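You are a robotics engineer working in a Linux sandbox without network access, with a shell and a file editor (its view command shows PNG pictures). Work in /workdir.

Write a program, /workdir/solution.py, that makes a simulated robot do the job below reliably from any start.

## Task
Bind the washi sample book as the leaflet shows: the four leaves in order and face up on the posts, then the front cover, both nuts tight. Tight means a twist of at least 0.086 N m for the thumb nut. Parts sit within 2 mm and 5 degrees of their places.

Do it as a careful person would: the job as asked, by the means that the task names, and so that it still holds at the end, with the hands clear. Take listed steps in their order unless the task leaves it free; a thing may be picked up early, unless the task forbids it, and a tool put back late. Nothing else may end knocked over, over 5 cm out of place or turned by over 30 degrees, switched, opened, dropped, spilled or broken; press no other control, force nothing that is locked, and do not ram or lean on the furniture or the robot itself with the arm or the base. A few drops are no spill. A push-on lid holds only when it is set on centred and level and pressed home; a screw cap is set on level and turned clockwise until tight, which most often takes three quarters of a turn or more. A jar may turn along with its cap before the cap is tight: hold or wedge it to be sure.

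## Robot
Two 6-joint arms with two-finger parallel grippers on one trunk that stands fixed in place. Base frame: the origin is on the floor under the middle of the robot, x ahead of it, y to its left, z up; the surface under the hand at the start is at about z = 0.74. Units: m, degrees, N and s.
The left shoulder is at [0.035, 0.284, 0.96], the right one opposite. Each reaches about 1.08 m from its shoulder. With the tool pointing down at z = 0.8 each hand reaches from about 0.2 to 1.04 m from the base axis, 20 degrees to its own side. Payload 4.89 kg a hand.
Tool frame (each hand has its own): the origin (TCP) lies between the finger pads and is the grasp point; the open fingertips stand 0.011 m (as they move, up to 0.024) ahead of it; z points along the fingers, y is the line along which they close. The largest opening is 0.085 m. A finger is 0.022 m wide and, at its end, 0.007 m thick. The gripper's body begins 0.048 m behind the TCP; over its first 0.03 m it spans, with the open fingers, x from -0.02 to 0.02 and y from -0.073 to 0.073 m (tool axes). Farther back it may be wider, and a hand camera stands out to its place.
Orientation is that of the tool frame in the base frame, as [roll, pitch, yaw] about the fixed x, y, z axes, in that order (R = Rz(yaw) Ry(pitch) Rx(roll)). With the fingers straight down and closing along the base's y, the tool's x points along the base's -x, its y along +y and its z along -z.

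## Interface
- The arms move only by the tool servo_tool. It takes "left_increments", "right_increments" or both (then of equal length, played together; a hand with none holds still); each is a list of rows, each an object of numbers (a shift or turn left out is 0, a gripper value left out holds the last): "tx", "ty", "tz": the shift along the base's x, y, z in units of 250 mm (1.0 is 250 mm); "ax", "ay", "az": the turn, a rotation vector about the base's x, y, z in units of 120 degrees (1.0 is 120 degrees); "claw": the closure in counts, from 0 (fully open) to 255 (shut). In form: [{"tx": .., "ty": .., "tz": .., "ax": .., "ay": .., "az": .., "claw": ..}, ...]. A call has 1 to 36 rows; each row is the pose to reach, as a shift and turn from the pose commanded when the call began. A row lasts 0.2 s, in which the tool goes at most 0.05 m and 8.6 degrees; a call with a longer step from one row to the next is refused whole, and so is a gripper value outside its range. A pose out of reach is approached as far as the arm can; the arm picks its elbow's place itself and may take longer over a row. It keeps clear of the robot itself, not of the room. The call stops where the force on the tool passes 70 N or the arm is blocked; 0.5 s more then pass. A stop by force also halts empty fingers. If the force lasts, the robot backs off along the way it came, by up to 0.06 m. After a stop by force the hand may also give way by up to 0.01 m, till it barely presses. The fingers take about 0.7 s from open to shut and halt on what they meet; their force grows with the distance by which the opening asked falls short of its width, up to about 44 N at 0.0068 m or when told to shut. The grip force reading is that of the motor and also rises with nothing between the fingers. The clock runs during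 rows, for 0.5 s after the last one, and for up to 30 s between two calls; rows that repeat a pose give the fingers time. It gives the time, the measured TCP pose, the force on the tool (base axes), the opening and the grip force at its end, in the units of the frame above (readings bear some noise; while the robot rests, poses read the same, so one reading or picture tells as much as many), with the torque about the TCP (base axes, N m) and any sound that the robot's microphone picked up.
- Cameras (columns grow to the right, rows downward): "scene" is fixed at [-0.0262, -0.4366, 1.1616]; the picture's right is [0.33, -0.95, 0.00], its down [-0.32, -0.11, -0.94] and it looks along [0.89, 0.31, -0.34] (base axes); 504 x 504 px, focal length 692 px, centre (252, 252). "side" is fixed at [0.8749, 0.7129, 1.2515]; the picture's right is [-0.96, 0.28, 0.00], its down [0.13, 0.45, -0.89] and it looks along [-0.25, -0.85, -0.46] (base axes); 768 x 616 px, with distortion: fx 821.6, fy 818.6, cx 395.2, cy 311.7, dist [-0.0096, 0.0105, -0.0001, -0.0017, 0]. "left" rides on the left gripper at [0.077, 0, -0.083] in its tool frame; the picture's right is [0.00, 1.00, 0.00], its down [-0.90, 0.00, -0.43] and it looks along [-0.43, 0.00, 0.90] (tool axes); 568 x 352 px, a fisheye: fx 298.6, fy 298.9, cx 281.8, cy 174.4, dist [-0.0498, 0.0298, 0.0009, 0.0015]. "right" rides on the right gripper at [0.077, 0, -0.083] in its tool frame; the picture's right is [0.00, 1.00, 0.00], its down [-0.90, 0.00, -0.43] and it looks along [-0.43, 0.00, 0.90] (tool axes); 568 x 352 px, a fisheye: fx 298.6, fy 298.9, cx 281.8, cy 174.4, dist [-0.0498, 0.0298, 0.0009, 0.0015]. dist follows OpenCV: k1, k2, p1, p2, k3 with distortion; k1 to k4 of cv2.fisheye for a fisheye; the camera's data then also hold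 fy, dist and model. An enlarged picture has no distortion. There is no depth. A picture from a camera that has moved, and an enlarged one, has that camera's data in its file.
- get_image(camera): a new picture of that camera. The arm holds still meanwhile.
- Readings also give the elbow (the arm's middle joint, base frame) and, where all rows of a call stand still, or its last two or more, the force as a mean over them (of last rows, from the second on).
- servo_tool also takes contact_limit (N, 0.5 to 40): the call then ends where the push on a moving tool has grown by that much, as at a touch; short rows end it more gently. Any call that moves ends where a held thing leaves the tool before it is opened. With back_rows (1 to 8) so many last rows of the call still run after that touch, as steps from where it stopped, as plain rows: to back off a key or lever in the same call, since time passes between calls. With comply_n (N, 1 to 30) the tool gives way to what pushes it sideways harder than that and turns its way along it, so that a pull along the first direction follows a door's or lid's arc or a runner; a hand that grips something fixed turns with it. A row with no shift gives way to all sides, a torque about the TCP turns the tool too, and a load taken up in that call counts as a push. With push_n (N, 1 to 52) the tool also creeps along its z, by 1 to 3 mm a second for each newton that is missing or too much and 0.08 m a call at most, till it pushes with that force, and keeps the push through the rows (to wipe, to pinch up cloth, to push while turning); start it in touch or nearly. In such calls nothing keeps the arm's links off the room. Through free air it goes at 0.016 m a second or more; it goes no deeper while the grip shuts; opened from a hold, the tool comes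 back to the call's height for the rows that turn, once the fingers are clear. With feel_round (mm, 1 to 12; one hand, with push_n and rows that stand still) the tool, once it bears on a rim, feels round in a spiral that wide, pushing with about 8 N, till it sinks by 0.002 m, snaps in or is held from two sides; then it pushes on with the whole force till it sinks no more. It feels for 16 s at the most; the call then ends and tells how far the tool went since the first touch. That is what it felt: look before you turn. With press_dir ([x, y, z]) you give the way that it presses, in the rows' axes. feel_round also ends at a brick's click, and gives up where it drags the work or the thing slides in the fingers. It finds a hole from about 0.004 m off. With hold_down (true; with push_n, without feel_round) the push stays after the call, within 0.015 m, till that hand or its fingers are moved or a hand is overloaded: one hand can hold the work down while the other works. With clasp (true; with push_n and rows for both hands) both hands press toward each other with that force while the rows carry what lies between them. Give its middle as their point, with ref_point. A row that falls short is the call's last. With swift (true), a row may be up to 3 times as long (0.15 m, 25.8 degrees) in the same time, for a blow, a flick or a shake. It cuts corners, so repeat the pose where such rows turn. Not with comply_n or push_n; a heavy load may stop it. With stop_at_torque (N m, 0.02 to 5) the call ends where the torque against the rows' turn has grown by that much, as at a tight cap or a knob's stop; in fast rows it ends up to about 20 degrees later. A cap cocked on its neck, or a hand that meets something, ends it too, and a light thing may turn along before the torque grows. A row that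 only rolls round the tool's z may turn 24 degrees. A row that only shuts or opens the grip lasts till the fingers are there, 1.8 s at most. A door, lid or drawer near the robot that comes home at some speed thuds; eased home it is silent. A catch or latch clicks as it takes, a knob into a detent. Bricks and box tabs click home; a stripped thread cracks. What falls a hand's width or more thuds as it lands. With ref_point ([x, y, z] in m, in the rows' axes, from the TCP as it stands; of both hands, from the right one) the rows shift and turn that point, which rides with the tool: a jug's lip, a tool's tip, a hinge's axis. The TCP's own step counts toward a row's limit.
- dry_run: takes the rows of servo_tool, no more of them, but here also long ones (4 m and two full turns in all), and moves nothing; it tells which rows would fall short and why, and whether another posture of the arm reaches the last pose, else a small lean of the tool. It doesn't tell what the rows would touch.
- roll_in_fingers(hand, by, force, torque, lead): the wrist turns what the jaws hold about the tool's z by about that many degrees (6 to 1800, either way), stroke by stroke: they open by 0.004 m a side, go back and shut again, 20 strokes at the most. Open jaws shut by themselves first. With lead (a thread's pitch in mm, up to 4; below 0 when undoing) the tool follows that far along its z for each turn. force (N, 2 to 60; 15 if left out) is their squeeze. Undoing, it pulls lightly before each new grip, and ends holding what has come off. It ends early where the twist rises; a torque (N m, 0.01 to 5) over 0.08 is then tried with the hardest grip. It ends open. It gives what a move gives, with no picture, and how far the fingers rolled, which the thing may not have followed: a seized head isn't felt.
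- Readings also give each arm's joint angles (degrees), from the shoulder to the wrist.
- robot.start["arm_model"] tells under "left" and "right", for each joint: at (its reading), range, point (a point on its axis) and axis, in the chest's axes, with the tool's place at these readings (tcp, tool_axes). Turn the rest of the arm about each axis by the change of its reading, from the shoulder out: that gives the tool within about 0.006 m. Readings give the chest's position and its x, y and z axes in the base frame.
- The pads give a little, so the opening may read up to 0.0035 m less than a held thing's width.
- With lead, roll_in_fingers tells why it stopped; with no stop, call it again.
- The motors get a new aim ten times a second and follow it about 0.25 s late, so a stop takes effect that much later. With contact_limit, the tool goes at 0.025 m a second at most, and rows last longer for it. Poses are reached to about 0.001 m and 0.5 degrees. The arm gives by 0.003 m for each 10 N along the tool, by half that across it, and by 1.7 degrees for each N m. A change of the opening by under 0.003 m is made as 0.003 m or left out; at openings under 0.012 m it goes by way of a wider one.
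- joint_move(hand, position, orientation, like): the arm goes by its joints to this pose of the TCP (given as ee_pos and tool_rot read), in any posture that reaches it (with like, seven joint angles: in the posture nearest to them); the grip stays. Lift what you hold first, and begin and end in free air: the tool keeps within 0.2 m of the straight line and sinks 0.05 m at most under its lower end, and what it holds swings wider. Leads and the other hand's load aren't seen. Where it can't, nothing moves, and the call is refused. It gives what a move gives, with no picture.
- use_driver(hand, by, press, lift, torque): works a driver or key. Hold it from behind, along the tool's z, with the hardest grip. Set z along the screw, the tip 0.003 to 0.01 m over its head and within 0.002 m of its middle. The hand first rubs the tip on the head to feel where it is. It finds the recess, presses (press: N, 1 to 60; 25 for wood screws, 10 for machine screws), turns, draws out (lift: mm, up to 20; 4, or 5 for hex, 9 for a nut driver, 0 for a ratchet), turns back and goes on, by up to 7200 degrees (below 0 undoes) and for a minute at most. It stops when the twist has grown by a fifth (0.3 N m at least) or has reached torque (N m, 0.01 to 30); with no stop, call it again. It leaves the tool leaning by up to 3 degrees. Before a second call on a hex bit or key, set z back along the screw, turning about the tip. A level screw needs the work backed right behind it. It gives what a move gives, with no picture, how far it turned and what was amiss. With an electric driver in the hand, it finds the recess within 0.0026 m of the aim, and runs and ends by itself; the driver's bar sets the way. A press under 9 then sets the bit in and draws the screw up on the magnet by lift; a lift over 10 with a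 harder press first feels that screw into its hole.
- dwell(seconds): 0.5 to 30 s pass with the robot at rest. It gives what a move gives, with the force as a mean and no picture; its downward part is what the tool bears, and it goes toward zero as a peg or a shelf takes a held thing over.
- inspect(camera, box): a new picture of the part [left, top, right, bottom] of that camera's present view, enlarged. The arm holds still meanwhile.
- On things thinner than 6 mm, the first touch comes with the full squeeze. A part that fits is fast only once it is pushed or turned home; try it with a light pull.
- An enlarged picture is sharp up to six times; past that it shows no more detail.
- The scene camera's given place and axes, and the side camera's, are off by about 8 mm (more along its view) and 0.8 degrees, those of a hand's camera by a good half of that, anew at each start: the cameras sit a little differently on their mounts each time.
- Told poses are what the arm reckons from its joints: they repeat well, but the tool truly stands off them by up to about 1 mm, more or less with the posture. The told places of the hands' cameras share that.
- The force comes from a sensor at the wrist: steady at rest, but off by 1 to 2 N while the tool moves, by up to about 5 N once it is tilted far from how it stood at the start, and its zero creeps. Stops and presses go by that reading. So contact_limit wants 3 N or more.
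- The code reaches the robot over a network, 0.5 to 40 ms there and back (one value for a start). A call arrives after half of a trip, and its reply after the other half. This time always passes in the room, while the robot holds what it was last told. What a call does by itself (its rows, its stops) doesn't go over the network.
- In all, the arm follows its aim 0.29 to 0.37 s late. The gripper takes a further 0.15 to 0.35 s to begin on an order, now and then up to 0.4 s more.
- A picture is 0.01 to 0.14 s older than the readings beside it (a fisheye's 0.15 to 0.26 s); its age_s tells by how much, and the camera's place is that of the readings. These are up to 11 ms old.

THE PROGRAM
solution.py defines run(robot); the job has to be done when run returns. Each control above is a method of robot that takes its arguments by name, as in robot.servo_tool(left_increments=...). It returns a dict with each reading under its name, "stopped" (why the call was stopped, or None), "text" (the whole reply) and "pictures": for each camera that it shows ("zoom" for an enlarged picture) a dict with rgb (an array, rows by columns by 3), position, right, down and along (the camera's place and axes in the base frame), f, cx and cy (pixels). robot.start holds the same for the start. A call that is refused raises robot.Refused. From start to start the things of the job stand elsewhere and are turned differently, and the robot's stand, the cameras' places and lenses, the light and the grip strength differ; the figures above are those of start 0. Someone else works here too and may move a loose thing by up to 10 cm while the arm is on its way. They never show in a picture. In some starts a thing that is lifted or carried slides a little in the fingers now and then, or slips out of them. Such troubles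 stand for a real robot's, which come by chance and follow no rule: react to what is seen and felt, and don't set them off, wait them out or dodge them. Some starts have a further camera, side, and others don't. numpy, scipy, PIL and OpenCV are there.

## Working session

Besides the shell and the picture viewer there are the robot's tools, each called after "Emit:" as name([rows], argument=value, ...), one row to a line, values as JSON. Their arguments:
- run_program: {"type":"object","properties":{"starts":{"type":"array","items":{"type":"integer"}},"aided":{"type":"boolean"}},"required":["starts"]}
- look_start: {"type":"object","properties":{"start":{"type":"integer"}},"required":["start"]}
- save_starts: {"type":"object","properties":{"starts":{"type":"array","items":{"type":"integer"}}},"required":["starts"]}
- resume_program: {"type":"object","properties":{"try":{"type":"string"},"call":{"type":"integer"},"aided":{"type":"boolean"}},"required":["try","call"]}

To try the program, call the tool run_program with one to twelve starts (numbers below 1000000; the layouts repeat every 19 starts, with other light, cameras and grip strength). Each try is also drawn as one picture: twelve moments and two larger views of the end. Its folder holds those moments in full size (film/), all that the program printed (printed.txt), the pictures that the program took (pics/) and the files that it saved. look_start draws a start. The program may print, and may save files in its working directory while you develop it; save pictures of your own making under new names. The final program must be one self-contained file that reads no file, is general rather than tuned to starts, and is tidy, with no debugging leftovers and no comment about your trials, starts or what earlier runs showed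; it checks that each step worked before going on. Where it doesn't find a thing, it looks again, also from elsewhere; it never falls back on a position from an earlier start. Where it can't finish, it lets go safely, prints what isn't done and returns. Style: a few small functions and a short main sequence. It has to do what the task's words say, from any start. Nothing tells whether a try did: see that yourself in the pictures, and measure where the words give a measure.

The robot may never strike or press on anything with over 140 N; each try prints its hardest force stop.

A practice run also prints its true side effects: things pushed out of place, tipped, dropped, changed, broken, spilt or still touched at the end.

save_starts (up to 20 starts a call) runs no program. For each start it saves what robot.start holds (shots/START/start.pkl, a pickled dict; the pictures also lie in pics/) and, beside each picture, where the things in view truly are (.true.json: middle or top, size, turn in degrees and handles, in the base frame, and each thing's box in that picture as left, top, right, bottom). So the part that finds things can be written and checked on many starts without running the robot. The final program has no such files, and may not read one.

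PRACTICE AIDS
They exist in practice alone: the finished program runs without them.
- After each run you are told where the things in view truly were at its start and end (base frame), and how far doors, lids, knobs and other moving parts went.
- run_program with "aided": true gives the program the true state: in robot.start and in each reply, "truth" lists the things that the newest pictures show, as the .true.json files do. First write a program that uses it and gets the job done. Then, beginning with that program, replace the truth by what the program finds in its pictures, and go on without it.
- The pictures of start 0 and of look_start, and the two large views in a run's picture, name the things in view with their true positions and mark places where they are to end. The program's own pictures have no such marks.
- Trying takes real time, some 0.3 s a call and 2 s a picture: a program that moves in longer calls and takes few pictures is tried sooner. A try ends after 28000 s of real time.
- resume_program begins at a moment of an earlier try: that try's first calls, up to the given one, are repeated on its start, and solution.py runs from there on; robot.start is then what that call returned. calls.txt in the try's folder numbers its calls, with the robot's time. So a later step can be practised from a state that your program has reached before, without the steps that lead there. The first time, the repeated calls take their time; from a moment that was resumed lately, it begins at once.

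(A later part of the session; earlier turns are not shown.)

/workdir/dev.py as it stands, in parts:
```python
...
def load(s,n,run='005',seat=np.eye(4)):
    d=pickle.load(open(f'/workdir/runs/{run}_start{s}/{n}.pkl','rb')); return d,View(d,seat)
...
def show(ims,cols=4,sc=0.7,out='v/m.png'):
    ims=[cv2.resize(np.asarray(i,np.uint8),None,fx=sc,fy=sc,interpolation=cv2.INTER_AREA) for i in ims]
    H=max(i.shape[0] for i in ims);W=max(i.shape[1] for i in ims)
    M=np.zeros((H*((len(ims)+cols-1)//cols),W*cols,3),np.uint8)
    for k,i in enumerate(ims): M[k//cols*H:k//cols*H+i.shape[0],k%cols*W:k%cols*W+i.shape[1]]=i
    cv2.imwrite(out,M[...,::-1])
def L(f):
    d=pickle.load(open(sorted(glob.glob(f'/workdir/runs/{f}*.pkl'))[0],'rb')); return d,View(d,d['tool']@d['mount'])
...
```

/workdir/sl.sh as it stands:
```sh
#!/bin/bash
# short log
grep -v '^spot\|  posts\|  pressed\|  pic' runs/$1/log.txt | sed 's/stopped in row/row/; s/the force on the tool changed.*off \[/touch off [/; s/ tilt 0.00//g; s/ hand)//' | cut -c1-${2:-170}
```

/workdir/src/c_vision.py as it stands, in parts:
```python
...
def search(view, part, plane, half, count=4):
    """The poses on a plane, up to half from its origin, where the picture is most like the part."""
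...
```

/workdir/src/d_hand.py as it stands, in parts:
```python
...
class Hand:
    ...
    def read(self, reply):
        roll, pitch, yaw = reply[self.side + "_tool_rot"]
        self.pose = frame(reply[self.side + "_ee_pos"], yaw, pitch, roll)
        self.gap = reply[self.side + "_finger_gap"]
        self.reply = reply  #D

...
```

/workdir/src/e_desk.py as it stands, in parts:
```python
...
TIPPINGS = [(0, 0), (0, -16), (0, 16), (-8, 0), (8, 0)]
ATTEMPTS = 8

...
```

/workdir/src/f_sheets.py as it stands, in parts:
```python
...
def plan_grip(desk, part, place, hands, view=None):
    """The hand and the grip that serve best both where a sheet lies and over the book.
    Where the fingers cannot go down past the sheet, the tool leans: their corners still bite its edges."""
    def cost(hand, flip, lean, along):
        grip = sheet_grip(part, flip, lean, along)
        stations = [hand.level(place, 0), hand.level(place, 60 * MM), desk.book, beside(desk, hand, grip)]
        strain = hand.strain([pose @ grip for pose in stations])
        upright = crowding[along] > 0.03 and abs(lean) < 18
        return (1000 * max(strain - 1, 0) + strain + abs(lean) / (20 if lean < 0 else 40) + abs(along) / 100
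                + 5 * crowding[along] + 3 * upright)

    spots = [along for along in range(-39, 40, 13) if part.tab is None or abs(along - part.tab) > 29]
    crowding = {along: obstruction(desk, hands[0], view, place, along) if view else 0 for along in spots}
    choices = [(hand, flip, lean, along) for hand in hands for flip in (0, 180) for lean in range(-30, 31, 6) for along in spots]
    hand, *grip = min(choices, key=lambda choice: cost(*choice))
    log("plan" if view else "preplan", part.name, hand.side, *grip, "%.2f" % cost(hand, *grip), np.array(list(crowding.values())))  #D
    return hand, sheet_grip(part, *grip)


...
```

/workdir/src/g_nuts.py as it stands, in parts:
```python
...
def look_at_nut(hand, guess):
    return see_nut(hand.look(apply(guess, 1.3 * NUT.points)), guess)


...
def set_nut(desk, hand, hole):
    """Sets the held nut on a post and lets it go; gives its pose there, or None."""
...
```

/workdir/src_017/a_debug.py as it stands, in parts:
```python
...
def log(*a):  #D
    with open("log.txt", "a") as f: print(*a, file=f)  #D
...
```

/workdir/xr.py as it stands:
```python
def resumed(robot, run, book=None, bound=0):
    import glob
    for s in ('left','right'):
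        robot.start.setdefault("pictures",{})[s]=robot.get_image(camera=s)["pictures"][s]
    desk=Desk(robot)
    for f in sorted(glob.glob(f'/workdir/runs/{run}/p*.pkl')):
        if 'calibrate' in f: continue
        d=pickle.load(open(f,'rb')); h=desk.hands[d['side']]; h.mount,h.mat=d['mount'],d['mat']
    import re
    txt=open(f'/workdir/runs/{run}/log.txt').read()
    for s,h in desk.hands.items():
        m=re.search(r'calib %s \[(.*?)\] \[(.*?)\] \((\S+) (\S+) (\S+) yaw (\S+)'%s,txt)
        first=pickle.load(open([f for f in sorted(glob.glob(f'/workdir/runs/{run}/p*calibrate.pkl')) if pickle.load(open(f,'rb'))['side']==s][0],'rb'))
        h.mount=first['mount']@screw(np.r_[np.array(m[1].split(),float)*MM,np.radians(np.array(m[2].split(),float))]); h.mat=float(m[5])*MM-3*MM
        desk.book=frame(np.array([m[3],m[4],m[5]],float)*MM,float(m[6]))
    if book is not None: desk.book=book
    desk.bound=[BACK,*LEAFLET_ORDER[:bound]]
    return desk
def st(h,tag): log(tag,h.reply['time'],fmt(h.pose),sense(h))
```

```bash
cd /workdir && ./sl.sh 024_start7 200 | grep -n -v 'post\|book\|aim' | sed -n 1,140p; ls runs/024_start7/*.pkl | grep find_sheet | xargs -n1 basename | tr '\n' ' '
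```

```text
1:  measure back cover (713.2 130.7 753.4 yaw -34.85 tilt 0.20) [1.   0.88 0.89 1.  ] like 0.94 True
2:  measure back cover (705.5 122.3 753.5 yaw 145.14 tilt 0.05) [1. 1. 1. 1.] like 0.97 True
3:   STOP left 21.8 row 17 (left: touch off [ 0.02  0.06 23.8 ] F [-0.2, -0.4, 1.8] T [0.07, -0.04, 0.0] gap 0.0188 grip 0.1
4:  measure back cover (711.4 125.4 753.3 yaw -34.96 tilt 0.27) [1. 1. 1. 1.] like 0.97 True
5:calib left [-0.49  1.25  3.86] [0.01 0.07 0.15] (708.2 121.4 750.5 yaw 145.01 tilt 0.07) [0.08 0.15 0.29]
6:  measure back cover (711.1 125.8 758.1 yaw 145.55 tilt 0.14) [1.   0.88 1.   0.79] like 0.93 True
7:  measure back cover (710.2 131.2 757.8 yaw -34.47 tilt 0.32) [1. 1. 1. 1.] like 0.97 True
8:   STOP right 48.9 row 16 (right: touch off [-0.45  1.02 25.3 ] F [-0.1, -0.1, 0.4] T [0.03, 0.0, 0.04] gap 0.0188 grip 0.0
9:  measure back cover (710.2 125.9 757.8 yaw -34.45 tilt 0.29) [1.   1.   1.   0.75] like 0.96 True
10:calib right [-4.53 -1.1   6.03] [-0.01  0.21 -0.26] (709.0 122.1 752.0 yaw 145.87 tilt 0.25) [0.08 0.17 0.38]
11:preplan blue leaf left 0 0 0 0.89 [0 0 0 0 0]
12:  measure blue leaf (851.9 229.5 763.8 yaw -133.31 tilt 0.31) [1.   1.   1.   1.   0.33 1.  ] like 0.88 True
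13:on stack? (-58.0 -169.2 11.3 yaw 80.82)
14:preplan blue leaf left 0 0 0 0.88 [0 0 0 0 0]
15:gripped sheet 0.0 F [0.1, -0.8, 1.5] T [0.11, -0.02, -0.01] gap 0.0500 grip 18.3
16:   STOP left 82.3 row 8 (left: the held thing left the tool; the commanded pose is now the measured one off [36.83 25.16  0.92] F [0.7, 0.1, -0.1] T [-0.01, 0.09, -0.01] gap 0.0445 grip 0.1
17:RECOVER
18:  measure back cover (708.1 121.7 750.3 yaw 144.94) [1. 1. 1. 1.] like 0.97 True
22:preplan blue leaf left 0 0 0 0.85 [0 0 0 0 0]
23:  measure blue leaf (822.1 205.3 763.9 yaw -164.85 tilt 0.32) [1.   1.   1.   1.   0.5  0.75] like 0.84 True
24:on stack? (-45.3 -133.8 11.4 yaw 50.16)
25:plan blue leaf left 0 0 -39 1.28 [0.   0.14 0.32 0.2  0.2 ]
26:gripped sheet 0.0 F [-0.3, 0.4, 1.0] T [-0.06, -0.06, 0.0] gap 0.0500 grip 18.9
27:  measure blue leaf (739.8 194.4 783.7 yaw 144.70 tilt 0.49) [0.99 0.86 0.   1.   0.83 0.67] like 0.79 True
28:  measure blue leaf (739.7 194.4 783.8 yaw 144.72 tilt 0.70) [0.99 0.86 0.   1.   0.83 0.58] like 0.79 True
29:  measure blue leaf (740.5 194.9 784.6 yaw 144.47 tilt 7.05) [0.96 0.77 0.   0.12 0.08 0.5 ] like 0.78 True
30:  measure blue leaf (739.8 194.4 783.7 yaw 144.70 tilt 0.49) [0.99 0.86 0.   1.   0.83 0.58] like 0.79 True
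31:  measure blue leaf (739.8 194.4 783.7 yaw 144.70 tilt 0.47) [0.99 0.86 0.   1.   0.83 0.67] like 0.79 True
32:  measure back cover (707.9 121.6 750.0 yaw 145.02) [0.91 0.8  1.   0.61] like 0.87 True
36:held (38.8 0.0 15.7 yaw 0.05 tilt 0.14) -> (38.3 -0.2 16.1 yaw 0.30 tilt 0.44)
37:   STOP left 117.1 DROP the held thing left the tool off [2.73 5.82 0.23] F [0.6, 0.4, -0.6] T [-0.05, 0.09, 0.0] gap 0.0464 grip 0.1
38:RECOVER
39:  measure back cover (704.9 115.7 749.9 yaw 150.63) [0.09 0.12 0.14 0.18] like 0.56 False
40:preplan blue leaf left 0 0 0 0.80 [0 0 0 0 0]
41:  measure blue leaf (725.6 161.5 751.9 yaw 143.52 tilt 3.70) [1. 1. 1. 1. 1. 1.] like 0.74 True
42:on stack? (8.7 -43.2 -0.6 yaw -1.46 tilt 3.70)
43:plan blue leaf left 0 18 0 4.36 [0.6 0.6 0.6 0.6 0.6]
44:   STOP left 138.5 row 10 (left: touch off [ 0.19 -0.36  3.66] F [-0.3, 1.8, 1.3] T [-0.28, -0.11, 0.1] gap 0.0572 grip 0.4
45:gripped sheet -3.3 F [-1.2, 0.2, 3.3] T [-0.29, -0.05, 0.04] gap 0.0467 grip 1.6
46:PUSH [ 0. 25.  0.] -0.2
47:RECOVER
48:  measure back cover (708.0 121.9 750.4 yaw 144.95) [1.   0.99 1.   1.  ] like 0.83 True
52:preplan blue leaf left 0 0 0 0.80 [0 0 0 0 0]
53:  measure blue leaf (734.6 174.7 749.6 yaw 145.27 tilt 0.05) [1.   1.   1.   1.   0.92 1.  ] like 0.74 True
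54:on stack? (8.7 -58.3 -2.9 yaw 0.30)
55:plan blue leaf left 0 18 0 4.36 [0.6 0.6 0.6 0.6 0.6]
56:   STOP left 183.7 row 10 (left: touch off [-0.74  0.46  4.22] F [0.1, 2.2, 1.4] T [-0.36, -0.06, 0.1] gap 0.0572 grip 0.2
57:gripped sheet -2.3 F [-1.1, 0.1, 3.0] T [-0.27, 0.0, 0.04] gap 0.0477 grip 1.2
58:   STOP left 194.1 row 15 (left: touch off [-0.2   0.12  3.28] F [-0.6, 0.2, 1.1] T [-0.05, -0.1, 0.0] gap 0.0000 grip 29.8
59:PUSH [ 0. 25.  0.] 3.3
60:PUSH [-70.   0.   0.] 0.3
61:RECOVER
62:  measure back cover (708.2 121.4 750.3 yaw 145.00) [1. 1. 1. 1.] like 0.85 True
66:preplan blue leaf left 0 0 0 0.80 [0 0 0 0 0]
67:  measure blue leaf (705.9 194.8 749.7 yaw 145.21 tilt 0.07) [1.   1.   1.   1.   0.92 0.92] like 0.77 True
68:on stack? (44.1 -58.7 -2.8 yaw 0.20)
69:plan blue leaf left 0 18 0 4.36 [0.6 0.6 0.6 0.6 0.6]
70:   STOP left 230.6 row 10 (left: touch off [0.21 0.21 4.21] F [-0.8, 1.3, 1.5] T [-0.24, -0.15, 0.06] gap 0.0572 grip 0.1
71:gripped sheet -3.3 F [-1.1, 0.5, 3.5] T [-0.43, 0.0, 0.08] gap 0.0467 grip 1.3
72:   STOP left 241.2 row 15 (left: touch off [ 0.09 -0.16  3.17] F [-0.5, 0.5, 0.8] T [-0.06, -0.09, 0.01] gap 0.0000 grip 29.6
73:PUSH [ 0. 25.  0.] 3.2
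74:PUSH [-70.   0.   0.] -0.0
75:RECOVER
76:  measure back cover (708.3 121.8 750.2 yaw 144.97) [1.   0.99 1.   1.  ] like 0.88 True
80:preplan blue leaf left 0 0 0 0.80 [0 0 0 0 0]
81:  measure blue leaf (676.5 214.4 749.7 yaw 145.17 tilt 0.16) [1.   1.   1.   1.   1.   0.92] like 0.82 True
82:on stack? (79.3 -57.5 -2.8 yaw 0.20)
83:plan blue leaf left 0 18 13 1.99 [0.6  0.6  0.46 0.23 0.1 ]
84:   STOP left 270.1 row 11 (left: touch off [ 0.28 -0.13  1.42] F [-0.5, 1.9, 1.7] T [-0.32, -0.11, 0.07] gap 0.0568 grip 0.0
85:gripped sheet 0.0 F [-1.5, -0.1, 3.7] T [-0.38, -0.09, 0.06] gap 0.0500 grip 17.1
86:  measure blue leaf (786.5 161.2 784.2 yaw 145.50 tilt 0.80) [0.88 0.91 1.   0.92 1.   0.67] like 0.79 True
87:  measure back cover (708.0 121.1 750.3 yaw 145.50) [0.96 0.75 1.   0.54] like 0.87 True
91:held (-12.4 0.3 18.5 yaw -0.04 tilt 18.50) -> (-12.5 -0.3 18.4 yaw -0.32 tilt 18.30)
92:   STOP left 278.8 row 7 (left: the held thing left the tool; the commanded pose is now the measured one off [51.13 32.33  2.75] F [-0.3, 2.3, 0.2] T [-0.3, -0.07, 0.12] gap 0.0471 grip 0.1
93:RECOVER
94:  measure back cover (708.0 121.1 750.3 yaw 145.47) [1.  0.7 1.  1. ] like 0.83 True
98:preplan blue leaf left 0 0 0 0.82 [0 0 0 0 0]
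99:  measure blue leaf (776.3 158.3 758.8 yaw 172.82 tilt 4.46) [1.   1.   1.   1.   0.58 0.67] like 0.79 True
100:on stack? (-35.2 -69.2 6.3 yaw 27.32 tilt 4.46)
101:plan blue leaf left 0 0 -13 0.96 [0.14 0.02 0.   0.04 0.18]
102:gripped sheet -0.0 F [-1.6, -1.0, 0.8] T [0.12, -0.22, -0.01] gap 0.0500 grip 18.1
103:  measure blue leaf (759.1 180.2 784.0 yaw 145.19 tilt 0.67) [0.87 0.83 1.   1.   0.92 0.67] like 0.77 True
104:  measure back cover (707.2 121.8 750.1 yaw 144.98) [0.9  0.8  1.   0.61] like 0.88 True
108:held (13.0 0.1 16.2 yaw -0.12 tilt 0.17) -> (13.0 -0.3 16.7 yaw 0.01 tilt 0.67)
110:   STOP left 322.9 row 4 (left: touch off [-0.24 -0.04 14.42] F [-0.5, 0.3, 1.1] T [-0.04, -0.1, 0.01] gap 0.0500 grip 17.8
111:lowered -0.6 F [-0.5, 0.3, 1.1] T [-0.04, -0.1, 0.01] gap 0.0500 grip 17.8
112:  measure blue leaf (659.7 70.0 784.4 yaw -35.26 tilt 0.10) [0.93 0.86 1.   1.   1.   0.67] like 0.84 True
113:  measure back cover (713.0 127.7 749.7 yaw -34.58) [1.   0.81 1.   0.57] like 0.90 True
117:held (13.0 -0.3 16.7 yaw 0.01 tilt 0.67) -> (13.0 -0.3 16.6 yaw 0.06 tilt 0.57)
119:lowered 13.6 F [-1.0, -0.9, 0.3] T [0.12, -0.17, 0.0] gap 0.0500 grip 17.6
120:  measure blue leaf (708.6 121.3 752.6 yaw 145.58) [1.   1.   1.   1.   0.67 0.75] like 0.85 True
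121:on stack? (0.0 -0.1 0.1 yaw 0.07)
122:preplan green leaf left 0 0 -13 0.97 [0 0 0]
123:  measure green leaf (607.8 -134.2 763.5 yaw -138.28 tilt 0.36) [1.   1.   1.   1.   0.92 1.  ] like 0.84 True
124:on stack? (-61.6 267.4 9.0 yaw 76.21)
125:preplan green leaf left 0 0 -13 0.97 [0 0 0]
126:gripped sheet 0.0 F [-0.9, 0.2, 0.4] T [-0.03, -0.14, 0.0] gap 0.0500 grip 18.1
127:  measure green leaf (759.3 180.7 783.5 yaw 145.23 tilt 2.02) [0.93 0.83 1.   1.   0.92 0.67] like 0.72 True
128:  measure blue leaf (708.2 121.3 752.5 yaw 145.67) [0.9  0.8  1.   0.71 0.75 0.75] like 0.85 True
132:held (12.7 -0.3 16.8 yaw -0.12 tilt 0.22) -> (12.8 -0.3 18.0 yaw 0.16 tilt 1.89)
134:lowered 12.7 F [-1.2, 0.8, 0.2] T [-0.12, -0.17, 0.0] gap 0.0500 grip 18.4
135:  measure green leaf (707.6 121.1 754.7 yaw 145.73) [1.   0.84 1.   1.   0.67 0.58] like 0.86 True
136:on stack? (0.2 -0.1 0.2 yaw 0.19)
137:preplan yellow leaf left 0 0 13 1.10 [0 0 0]
138:  measure yellow leaf (915.5 165.5 763.7 yaw -137.30 tilt 0.24) [0.48 0.89 1.   1.   0.5  0.75] like 0.84 True
139:on stack? (-146.0 -154.3 7.2 yaw 77.16)
140:preplan yellow leaf left 0 0 13 1.10 [0 0 0]
141:gripped sheet 0.0 F [-0.9, 0.4, -0.1] T [-0.06, -0.15, -0.01] gap 0.0500 grip 18.6
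142:   STOP left 386.9 row 5 (left: the held thing left the tool; the commanded pose is now the measured one off [ 89.71 -10.99  -0.46] F [-0.3, -1.4, -0.1] T [0.23, -0.05, -0.02] gap 0.0464 grip 0.1
143:RECOVER
144:  measure green leaf (707.5 121.1 754.4 yaw 145.61) [1.   0.8  1.   1.   0.67 0.58] like 0.86 True
148:preplan yellow leaf left 0 0 13 1.10 [0 0 0]
149:  measure yellow leaf (909.0 166.1 763.4 yaw -141.87 tilt 0.36) [0.83 0.88 1.   1.   0.67 0.67] like 0.82 True
150:on stack? (-139.9 -151.1 6.9 yaw 72.72)
151:plan yellow leaf left 180 18 13 3.69 [0.43 0.52 0.52]
152:gripped sheet 0.0 F [-0.8, -2.3, 0.2] T [0.32, -0.11, 0.07] gap 0.0500 grip 18.8
153:   STOP left 433.9 DROP the held thing left the tool off [ 36.95 -10.78   0.09] F [-0.3, -0.7, 0.3] T [0.16, -0.06, -0.01] gap 0.0471 grip 0.0
154:RECOVER
155:  measure green leaf (707.7 121.1 754.6 yaw 145.68) [1.   0.64 1.   1.   0.67 0.5 ] like 0.73 True
159:preplan yellow leaf left 0 0 13 0.99 [0 0 0]
160:  measure yellow leaf (766.9 174.1 760.7 yaw 50.49 tilt 2.99) [0.94 0.92 1.   0.83 0.83 0.33] like 0.75 True
161:on stack? (-18.2 -76.9 4.2 yaw -95.01 tilt 2.99)
162:plan yellow leaf left 0 0 13 1.08 [0.02 0.   0.09]
163:gripped sheet -0.0 F [-1.7, -0.1, 1.2] T [-0.01, -0.2, -0.03] gap 0.0500 grip 18.8
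164:  measure yellow leaf (782.3 165.1 784.3 yaw 144.88 tilt 0.24) [0.86 0.61 1.   1.   0.83 0.42] like 0.78 True
165:  measure green leaf (707.5 121.1 754.7 yaw 145.67) [0.91 0.81 1.   0.75 0.75 0.67] like 0.84 True
169:held (-12.9 -0.7 15.8 yaw 0.01 tilt 0.35) -> (-13.0 -0.4 15.7 yaw 0.42 tilt 0.07)
170:   STOP left 470.9 DROP the held thing left the tool off [ 6.62  3.57 -0.06] F [-0.9, 0.4, -0.8] T [-0.06, -0.13, -0.03] gap 0.0467 grip 0.1
171:RECOVER
172:  measure green leaf (707.6 121.2 754.5 yaw 145.64) [1.   0.14 1.   0.92 0.75 0.5 ] like 0.61 False
173:preplan yellow leaf left 0 0 13 0.93 [0 0 0]
174:  measure yellow leaf (748.8 145.1 754.5 yaw 145.54 tilt 8.42) [0.93 1.   1.   1.   0.75 1.  ] like 0.75 True
175:on stack? (-19.9 -43.0 -2.0 yaw 0.08 tilt 8.42)
176:plan yellow leaf left 0 18 39 4.22 [0.6  0.55 0.49]
177:   STOP left 490.4 row 9 (left: touch off [ 0.22 -1.04  6.62] F [-1.0, 1.7, 0.4] T [-0.23, -0.15, 0.04] gap 0.0572 grip 0.2
178:gripped sheet -3.4 F [-2.5, 0.2, 3.3] T [-0.35, -0.17, 0.03] gap 0.0464 grip 1.0
179:PUSH [ 0. 25.  0.] 0.6
180:RECOVER
181:  measure green leaf (708.0 121.7 754.6 yaw 145.57) [0.16 0.78 1.   1.   0.58 0.42] like 0.66 True
185:preplan yellow leaf left 0 0 13 0.93 [0 0 0]
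p010_find_sheet.pkl p013_find_sheet.pkl p017_find_sheet.pkl p021_find_sheet.pkl p024_find_sheet.pkl p027_find_sheet.pkl p032_find_sheet.pkl p036_find_sheet.pkl p039_find_sheet.pkl p043_find_sheet.pkl p046_find_sheet.pkl p050_find_sheet.pkl p054_find_sheet.pkl p058_find_sheet.pkl p061_find_sheet.pkl p064_find_sheet.pkl p068_find_sheet.pkl p071_find_sheet.pkl p073_find_sheet.pkl p076_find_sheet.pkl p079_find_sheet.pkl 
```

```bash
cd /workdir && cat > t7.py <<'E'
from dev import *
ims=[L(f'024_start7/p{n:03d}')[0]['rgb'] for n in (17,21,24,27,50,54,58,61,64,68,71,73)]
ims=[cv2.resize(i,(500,int(500*i.shape[0]/i.shape[1]))) for i in ims]
show(ims,4,0.9)
E
python3 t7.py; ./sl.sh 024_start7 200 | grep  'plan \|PUSH\|on stack\|gripped' | sed -n 38,80p
```

```text
gripped sheet 0.0 F [-0.9, 0.2, 0.4] T [-0.03, -0.14, 0.0] gap 0.0500 grip 18.1
on stack? (0.2 -0.1 0.2 yaw 0.19)
preplan yellow leaf left 0 0 13 1.10 [0 0 0]
on stack? (-146.0 -154.3 7.2 yaw 77.16)
preplan yellow leaf left 0 0 13 1.10 [0 0 0]
gripped sheet 0.0 F [-0.9, 0.4, -0.1] T [-0.06, -0.15, -0.01] gap 0.0500 grip 18.6
preplan yellow leaf left 0 0 13 1.10 [0 0 0]
on stack? (-139.9 -151.1 6.9 yaw 72.72)
plan yellow leaf left 180 18 13 3.69 [0.43 0.52 0.52]
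gripped sheet 0.0 F [-0.8, -2.3, 0.2] T [0.32, -0.11, 0.07] gap 0.0500 grip 18.8
preplan yellow leaf left 0 0 13 0.99 [0 0 0]
on stack? (-18.2 -76.9 4.2 yaw -95.01 tilt 2.99)
plan yellow leaf left 0 0 13 1.08 [0.02 0.   0.09]
gripped sheet -0.0 F [-1.7, -0.1, 1.2] T [-0.01, -0.2, -0.03] gap 0.0500 grip 18.8
preplan yellow leaf left 0 0 13 0.93 [0 0 0]
on stack? (-19.9 -43.0 -2.0 yaw 0.08 tilt 8.42)
plan yellow leaf left 0 18 39 4.22 [0.6  0.55 0.49]
gripped sheet -3.4 F [-2.5, 0.2, 3.3] T [-0.35, -0.17, 0.03] gap 0.0464 grip 1.0
PUSH [ 0. 25.  0.] 0.6
preplan yellow leaf left 0 0 13 0.93 [0 0 0]
on stack? (-20.3 -51.0 -2.4 yaw -0.10 tilt 6.65)
plan yellow leaf left 0 18 13 4.49 [0.6  0.6  0.56]
gripped sheet -3.2 F [-2.0, -0.5, 3.9] T [-0.35, -0.16, 0.03] gap 0.0467 grip 1.8
PUSH [ 0. 25.  0.] 0.3
preplan yellow leaf left 0 0 13 0.93 [0 0 0]
on stack? (-20.6 -57.1 -5.3 yaw -2.13 tilt 2.92)
plan yellow leaf left 0 18 13 4.05 [0.51 0.56 0.6 ]
gripped sheet -2.9 F [-1.2, 1.4, -0.1] T [-0.2, -0.19, 0.03] gap 0.0471 grip 0.0
PUSH [ 0. 25.  0.] 4.2
PUSH [70.  0.  0.] 0.3
preplan yellow leaf left 0 0 13 0.94 [0 0 0]
on stack? (-54.8 -58.6 -6.8 yaw -1.45)
plan yellow leaf left 0 18 39 4.13 [0.56 0.51 0.47]
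gripped sheet -3.6 F [-1.1, 0.9, 3.6] T [-0.32, -0.14, 0.04] gap 0.0464 grip 0.5
PUSH [70.  0.  0.] 0.0
preplan yellow leaf left 0 0 13 0.99 [0 0 0]
on stack? (-89.5 -59.2 -6.7 yaw -1.08)
plan yellow leaf left 180 18 13 2.58 [0.21 0.37 0.47]
gripped sheet -3.6 F [-1.0, -2.2, 2.3] T [0.21, -0.05, 0.06] gap 0.0464 grip 0.8
PUSH [-70.   0.   0.] 0.0
preplan yellow leaf left 0 0 13 0.95 [0 0 0]
on stack? (-54.1 -63.8 -6.8 yaw 0.14)
plan yellow leaf left 0 18 13 3.88 [0.47 0.47 0.47]
```

View /workdir/v/m.png

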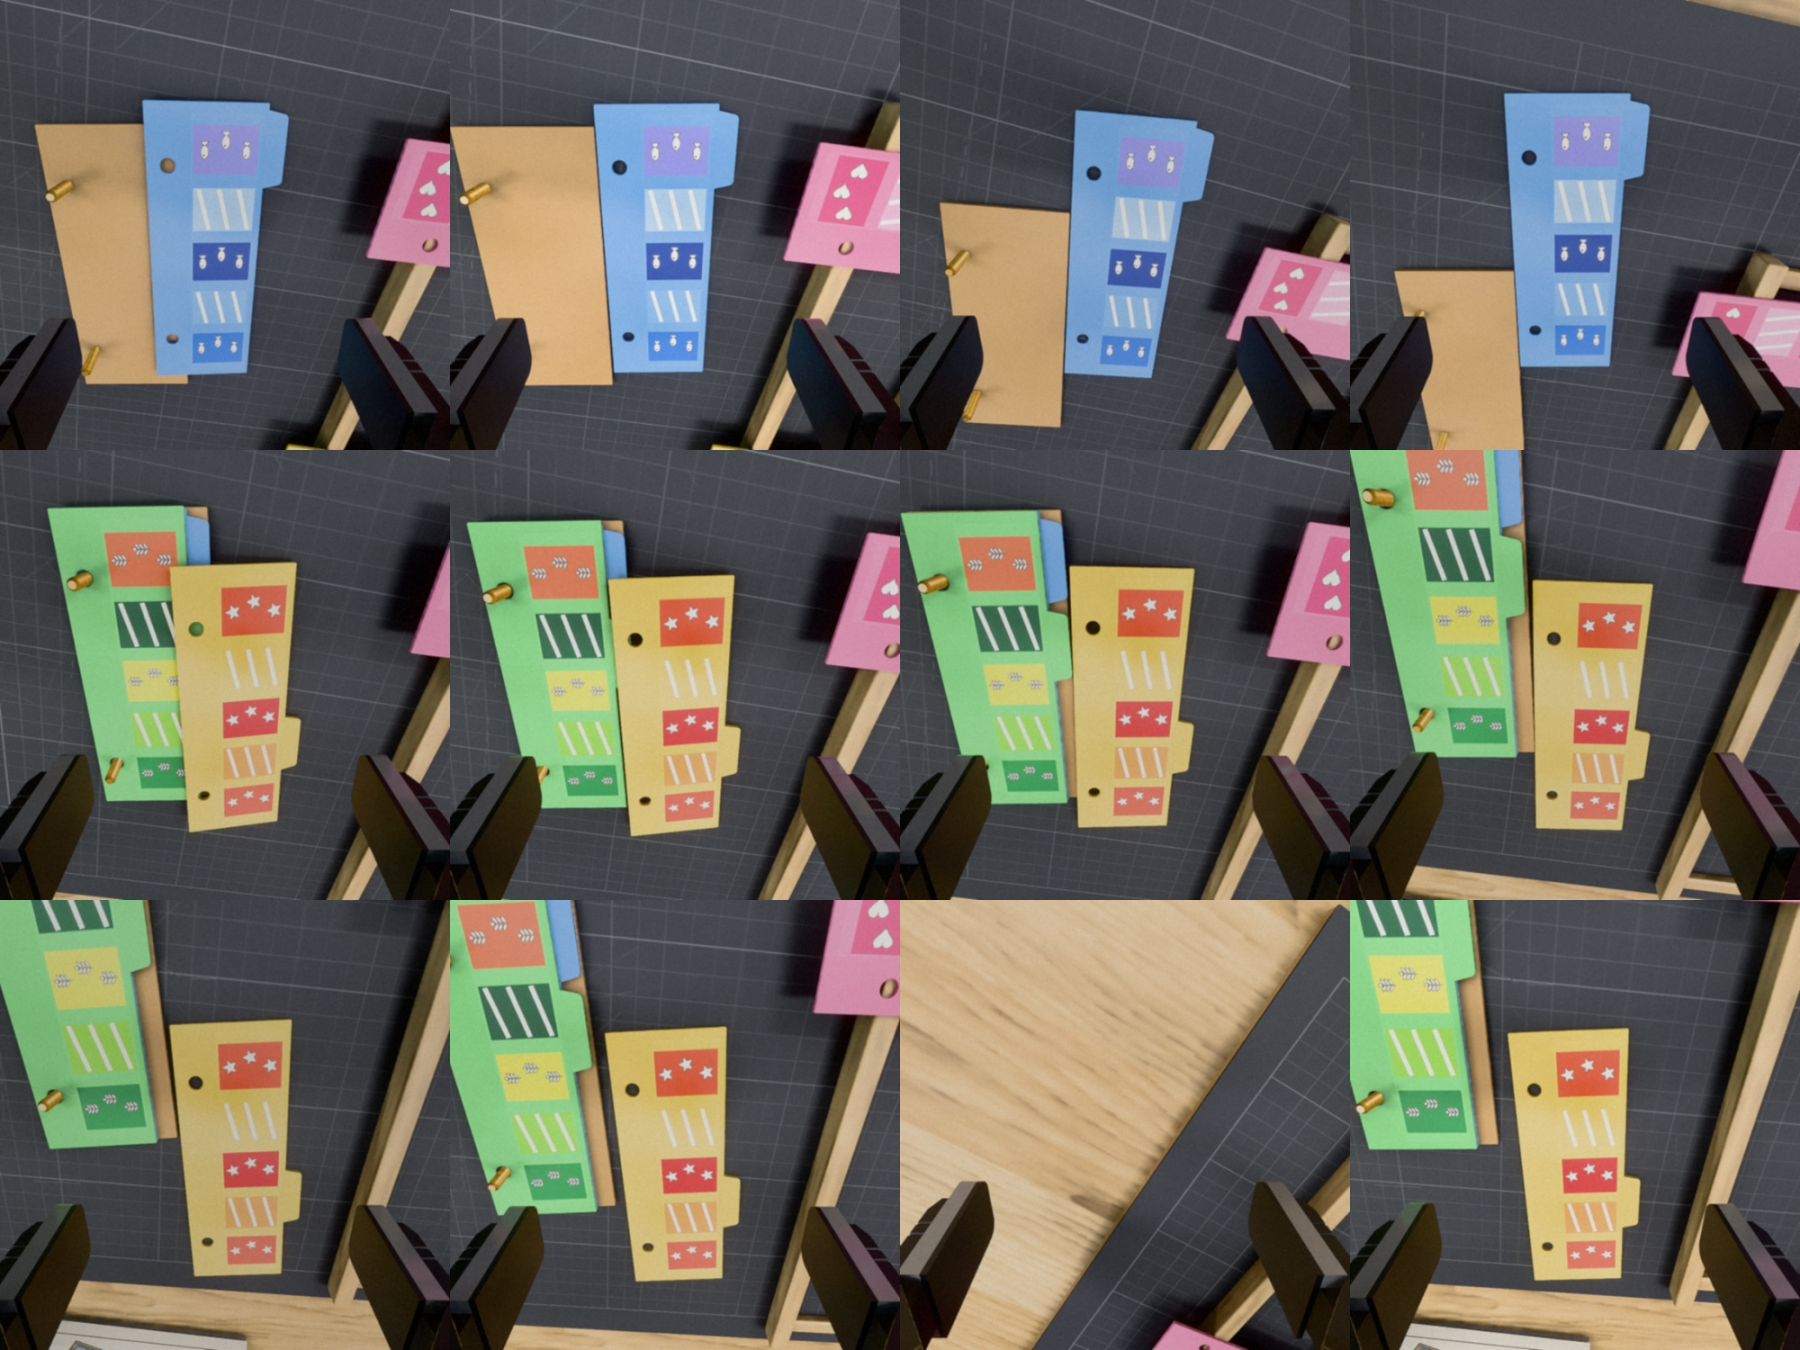

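```bash
cd /workdir && sed -i 's/for along in range(-39, 40, 13) if/for along in range(-52, 53, 13) if/' src/f_sheets.py && sed -i 's/^ATTEMPTS = 8/ATTEMPTS = 12/' src/e_desk.py && ls runs | tr '\n' ' '; for d in runs/01[5-7]_*; do ./st.sh $(basename $d) 2>/dev/null | grep -B1 'nut.*SLIP' | sed 's/.*| front/| front/' ; done
```

```text
002_start0 003_start0 004_start0 005_start0 005_start1 005_start10 005_start2 005_start6 005_start7 006_start1 007_start1 008_start1 009_start1 010_start1 011_start1 012_start1 013_start1 014_start1 015_start1 016_start0 016_start2 016_start3 016_start4 016_start5 016_start6 017_start10 017_start11 017_start12 017_start13 017_start14 017_start15 017_start16 017_start17 017_start18 017_start7 017_start8 017_start9 018_start9 019_start16 020_start16 021_start16 022_start16 023_start11 023_start13 023_start16 023_start2 023_start7 023_start9 024_start16 024_start2 024_start7 024_start9 
```

```bash
cd /workdir && for d in runs/01[5-7]_*; do echo $d $(grep -c 'held thing left' $d/log.txt) $(cat $d/printed.txt | tail -1); done; grep -n -B6 -A12 'held thing left' runs/016_start2/log.txt | tail -60 | cut -c1-200; sed -n 215,226p runs/016_start2/calls.txt | cut -c1-200
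```

```text
runs/015_start1 0 The book is bound and both nuts are tight.
runs/016_start0 1 The book is bound and both nuts are tight.
runs/016_start2 1 Not finished: a nut was not found
runs/016_start3 0 The book is bound and both nuts are tight.
runs/016_start4 0 The book is bound and both nuts are tight.
runs/016_start5 0 The book is bound and both nuts are tight.
runs/016_start6 0 The book is bound and both nuts are tight.
runs/017_start10 0 The book is bound and both nuts are tight.
runs/017_start11 4 Not finished: the blue leaf could not be put on the posts
runs/017_start12 0 The book is bound and both nuts are tight.
runs/017_start13 0 Not finished: the back cover was not found
runs/017_start14 0 The book is bound and both nuts are tight.
runs/017_start15 0 The book is bound and both nuts are tight.
runs/017_start16 2 Not finished: the blue leaf could not be put on the posts
runs/017_start17 1 The book is bound and both nuts are tight.
runs/017_start18 0 The book is bound and both nuts are tight.
runs/017_start7 3 Not finished: the yellow leaf could not be put on the posts
runs/017_start8 0 The book is bound and both nuts are tight.
runs/017_start9 1 Not finished: the blue leaf could not be put on the posts
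213-spot thumb nut [('(606.5 25.5 758.5 yaw 0.00 tilt 0.00)', 0.67, True)]
214-  pic 39 survey right 441.2 land [ 0.1  1.  -0.5]
215-spot thumb nut [('(446.7 -105.9 758.7 yaw 0.00 tilt 0.00)', 0.91, True), ('(613.7 32.1 758.7 yaw 0.00 tilt 0.00)', 0.58, False)]
216-  pic 40 pick_nut left 448.4 land [ 0.27  0.13 -0.2 ]
217-  nut (447.7 -104.9 758.5 yaw 0.00 tilt 0.00) -> (447.7 -104.9 759.6 yaw -0.00 tilt 0.93) [0.92 1.  ]
218-gripped thumb nut F [0.0, 0.0, 0.6] T [0.01, 0.02, 0.02] gap 0.0180 grip 19.3
219:   STOP left 458.7 stopped in row 8 (left hand): the held thing left the tool; the commanded pose is now the measured one off [-43.42 -15.59  -0.1 ] F [-0.2, -0.6, -0.2] T [0.07, -0.03, 0.0] gap 0
220-RECOVER
221-  pic 41 check_book left 461.6 land [-0.22 -0.19  0.1 ]
222-  measure front cover (649.5 2.7 761.2 yaw -6.39 tilt 0.00) [0.17 0.88 1.   1.   0.08 0.25] like 0.89 True
223-  posts [array([0.42, 1.  ], dtype=float32)]
224-  post [-2.65 -0.55  0.  ] margin 2.43
225-  post [-0.4  0.6  0. ] margin 1.72
226-  book (646.5 10.4 750.3 yaw -7.36 tilt 0.00) -> (649.4 3.0 750.2 yaw -6.04 tilt 0.00)
227-  pic 42 survey left 465.0 land [0.3 0.3 0.1]
228-spot thumb nut [('(599.5 16.1 758.5 yaw 0.00 tilt 0.00)', 0.51, False)]
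229-  pic 43 survey right 472.6 land [-0.4  1.4 -0.2]
230-spot thumb nut [('(530.5 -92.0 758.7 yaw 0.00 tilt 0.00)', 0.93, True)]
231-  pic 44 pick_nut left 480.9 land [ 0.07  0.17 -0.2 ]
215 450.2 s servo_tool
216 452.5 s servo_tool
217 454.6 s servo_tool
218 456.6 s servo_tool
219 458.7 s servo_tool
220 459.6 s servo_tool
221 461.6 s servo_tool
222 461.7 s inspect
223 465.0 s servo_tool
224 465.0 s get_image
225 468.9 s servo_tool
226 472.6 s servo_tool
```

```bash
cd /workdir && for d in runs/01[67]_*; do python3 - $d <<'P'
import sys,re
L=open(sys.argv[1]+'/log.txt').read().split('\n')
last=''
out=[]
for l in L:
    if l.startswith('gripped'): last=l[:60]
    if l.startswith('plan'): pl=l[:20]
    if 'held thing left' in l: out.append((l.split()[2], re.search(r'gap (\S+)',last)[1] if 'gap' in last else last, re.search(r'gap (\S+)',l)[1]))
print(sys.argv[1],out)
P
done; cat runs/024_start9/calls.txt | tail -12 | cut -c1-150
```

```text
runs/016_start0 [('197.2', 'gripped pink leaf F [-0.3, -0.1, 0.1] T [0.01, -0.05, 0.01] ', '0.0451')]
runs/016_start3 []
runs/016_start4 []
runs/016_start5 []
runs/016_start6 []
runs/017_start10 []
runs/017_start12 []
runs/017_start13 []
runs/017_start14 []
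runs/017_start15 []
runs/017_start16 [('84.1', 'gripped blue leaf F [-0.1, 0.2, 1.1] T [-0.04, -0.03, 0.01] ', '0.0423'), ('174.8', 'gripped blue leaf F [-0.9, -0.7, 5.0] T [-0.04, -0.03, 0.01]', '0.0467')]
runs/017_start17 [('565.4', 'gripped thumb nut F [-0.3, 0.8, 0.4] T [-0.12, -0.02, 0.02] ', '0.0152')]
runs/017_start18 []
runs/017_start7 [('157.7', 'gripped yellow leaf F [-0.5, 0.2, 0.9] T [-0.02, -0.07, 0.01', '0.0464'), ('226.3', 'gripped yellow leaf F [-1.5, 2.0, 7.6] T [-0.04, -0.15, -0.0', '0.0471'), ('255.2', 'gripped yellow leaf F [-0.8, 0.0, 8.3] T [0.23, 0.03, -0.01]', '0.0467')]
runs/017_start8 []
runs/017_start9 [('78.7', 'gripped blue leaf F [0.0, 0.4, 1.0] T [-0.03, -0.02, 0.0] ga', '0.0472')]
121 264.7 s inspect
122 267.4 s servo_tool
123 268.7 s servo_tool
124 269.7 s servo_tool
125 270.8 s servo_tool
126 273.4 s servo_tool
127 275.3 s servo_tool
128 277.6 s servo_tool
129 277.6 s inspect
130 278.7 s servo_tool
131 279.6 s servo_tool
132 283.0 s servo_toolTraceback (most recent call last):
  File "<stdin>", line 8, in <module>
TypeError: 'NoneType' object is not subscriptable
Traceback (most recent call last):
  File "<stdin>", line 8, in <module>
TypeError: 'NoneType' object is not subscriptable
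```

```bash
cd /workdir && cat > t7.py <<'E'
from dev import *
ims=[]
for n in (40,44):
    d,v=L(f'016_start2/p{n:03d}'); ims.append(d['rgb']); print(d['rgb'].shape)
for f in sorted(glob.glob('runs/016_start2/p*set_nut.pkl'))[:2]+sorted(glob.glob('runs/016_start2/p*look_at_nut.pkl'))[:2]:
    ims.append(pickle.load(open(f,'rb'))['rgb'])
d,v=L('016_start2/p043'); ims.append(d['rgb'])
d,v=L('016_start2/p039'); ims.append(d['rgb'])
ims=[cv2.resize(i,(500,int(500*i.shape[0]/i.shape[1]))) for i in ims]
show(ims,4,0.9)
E
python3 t7.py
```

```text
(568, 568, 3)
(568, 568, 3)
```

View /workdir/v/m.png

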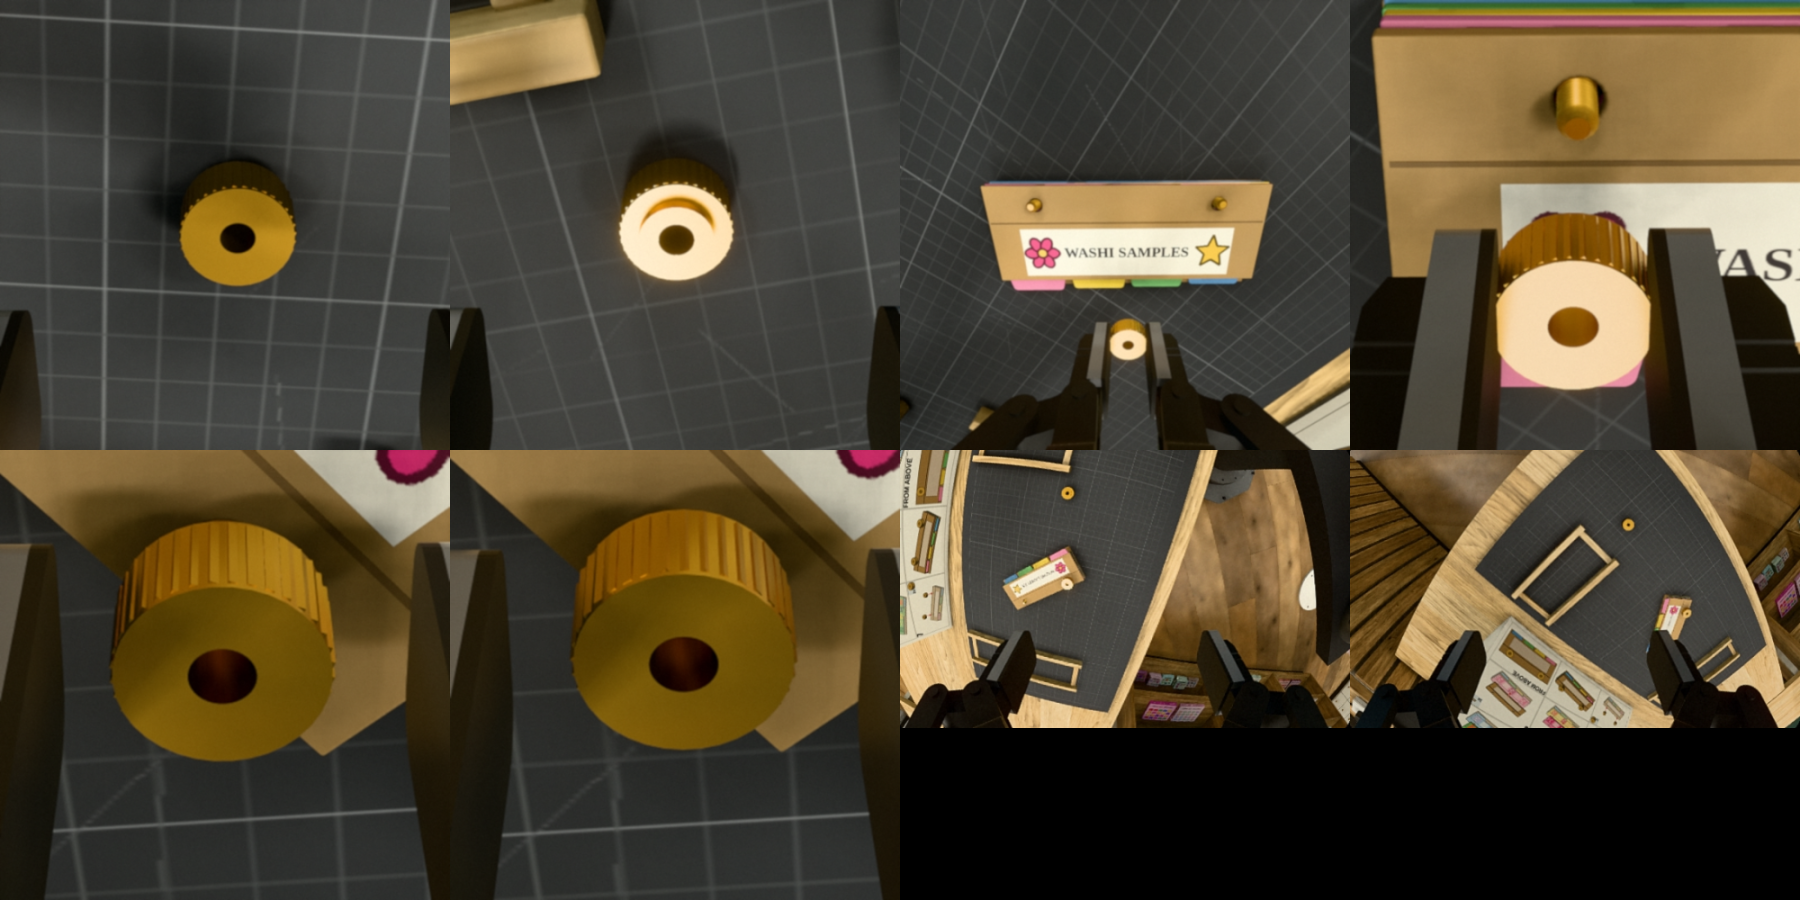

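```bash
cd /workdir && python3 - <<'E'
import json,glob
f=sorted(glob.glob('shots/*/pics/*side*.true.json'))[0]
t=json.load(open(f))
t=t if isinstance(t,list) else t.get('things',t)
for x in t:
    if 'nut' in str(x.get('name')): print(x)
E
cat e1.py; cat runs/016_start2/calls.txt | sed -n 226,240p
```

```text
{'name': 'thumb nut', 'centre': [0.543, -0.143, 0.753], 'size': [0.018, 0.018, 0.011], 'yaw': -136.0, 'tilt': 0, 'foot_top_z': [0.748, 0.759], 'box': [447, 327, 462, 340]}
{'name': 'thumb nut', 'centre': [0.496, -0.188, 0.753], 'size': [0.018, 0.018, 0.011], 'yaw': -136.0, 'tilt': 0, 'foot_top_z': [0.748, 0.759], 'box': [469, 308, 483, 320]}
exec(open('/workdir/xr.py').read())
def run(robot):
    desk=resumed(robot,'017_start16'); h=desk.hands['right']; part=BLUE
    place=frame((0.7396,-0.0868,0.750),57.2)
    for lean,dz,shut in ((-15,0,46.5),(-30,0,46.5),(-40,0,46.5),(-50,0,46.5),(-58,0,46.5),(-58,0,48.5)):
        grip=sheet_grip(part,0,lean)
        desk.travel(h,h.level(place,40*MM)@grip,62*MM)
        place=levelled(measure(h.look(apply(place,1.15*part.points)),part,place,[h.mat+2*MM]))
        tool=place@grip; tool=lifted(tool,h.mat-apply(tool,fingertips(54*MM))[:,2].min())
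        h.move(lifted(tool,4*MM),54*MM,rest=3)
        h.lower(10*MM,1.5*MM); log('=====',lean,dz,shut,'tip over mat',(apply(h.pose,fingertips(h.gap))[:,2].min()-h.mat)/MM)
        h.move(lifted(h.aim,dz*MM),rest=2); st(h,'offset')
        if lean==-58: h.look(apply(h.pose,fingertips(54*MM)))
        h.set_gap(shut*MM); st(h,'shut')
        h.rise(h.aim[2,3]+8*MM,2*MM); st(h,'risen')
        p=measure(h.look(apply(place,1.1*part.points)),part,place,[h.mat+2*MM,h.mat+9*MM])
        if h.holding(): h.lower(6*MM)
        h.set_gap(62*MM)
226 472.6 s servo_tool
227 472.6 s get_image
228 476.6 s servo_tool
229 480.9 s servo_tool
230 480.9 s inspect
231 484.6 s servo_tool
232 484.6 s get_image
233 489.0 s servo_tool
234 489.0 s inspect
235 490.7 s servo_tool
236 494.4 s servo_tool
237 497.7 s servo_tool
238 497.7 s get_image
239 501.3 s servo_tool
240 505.6 s servo_tool
```

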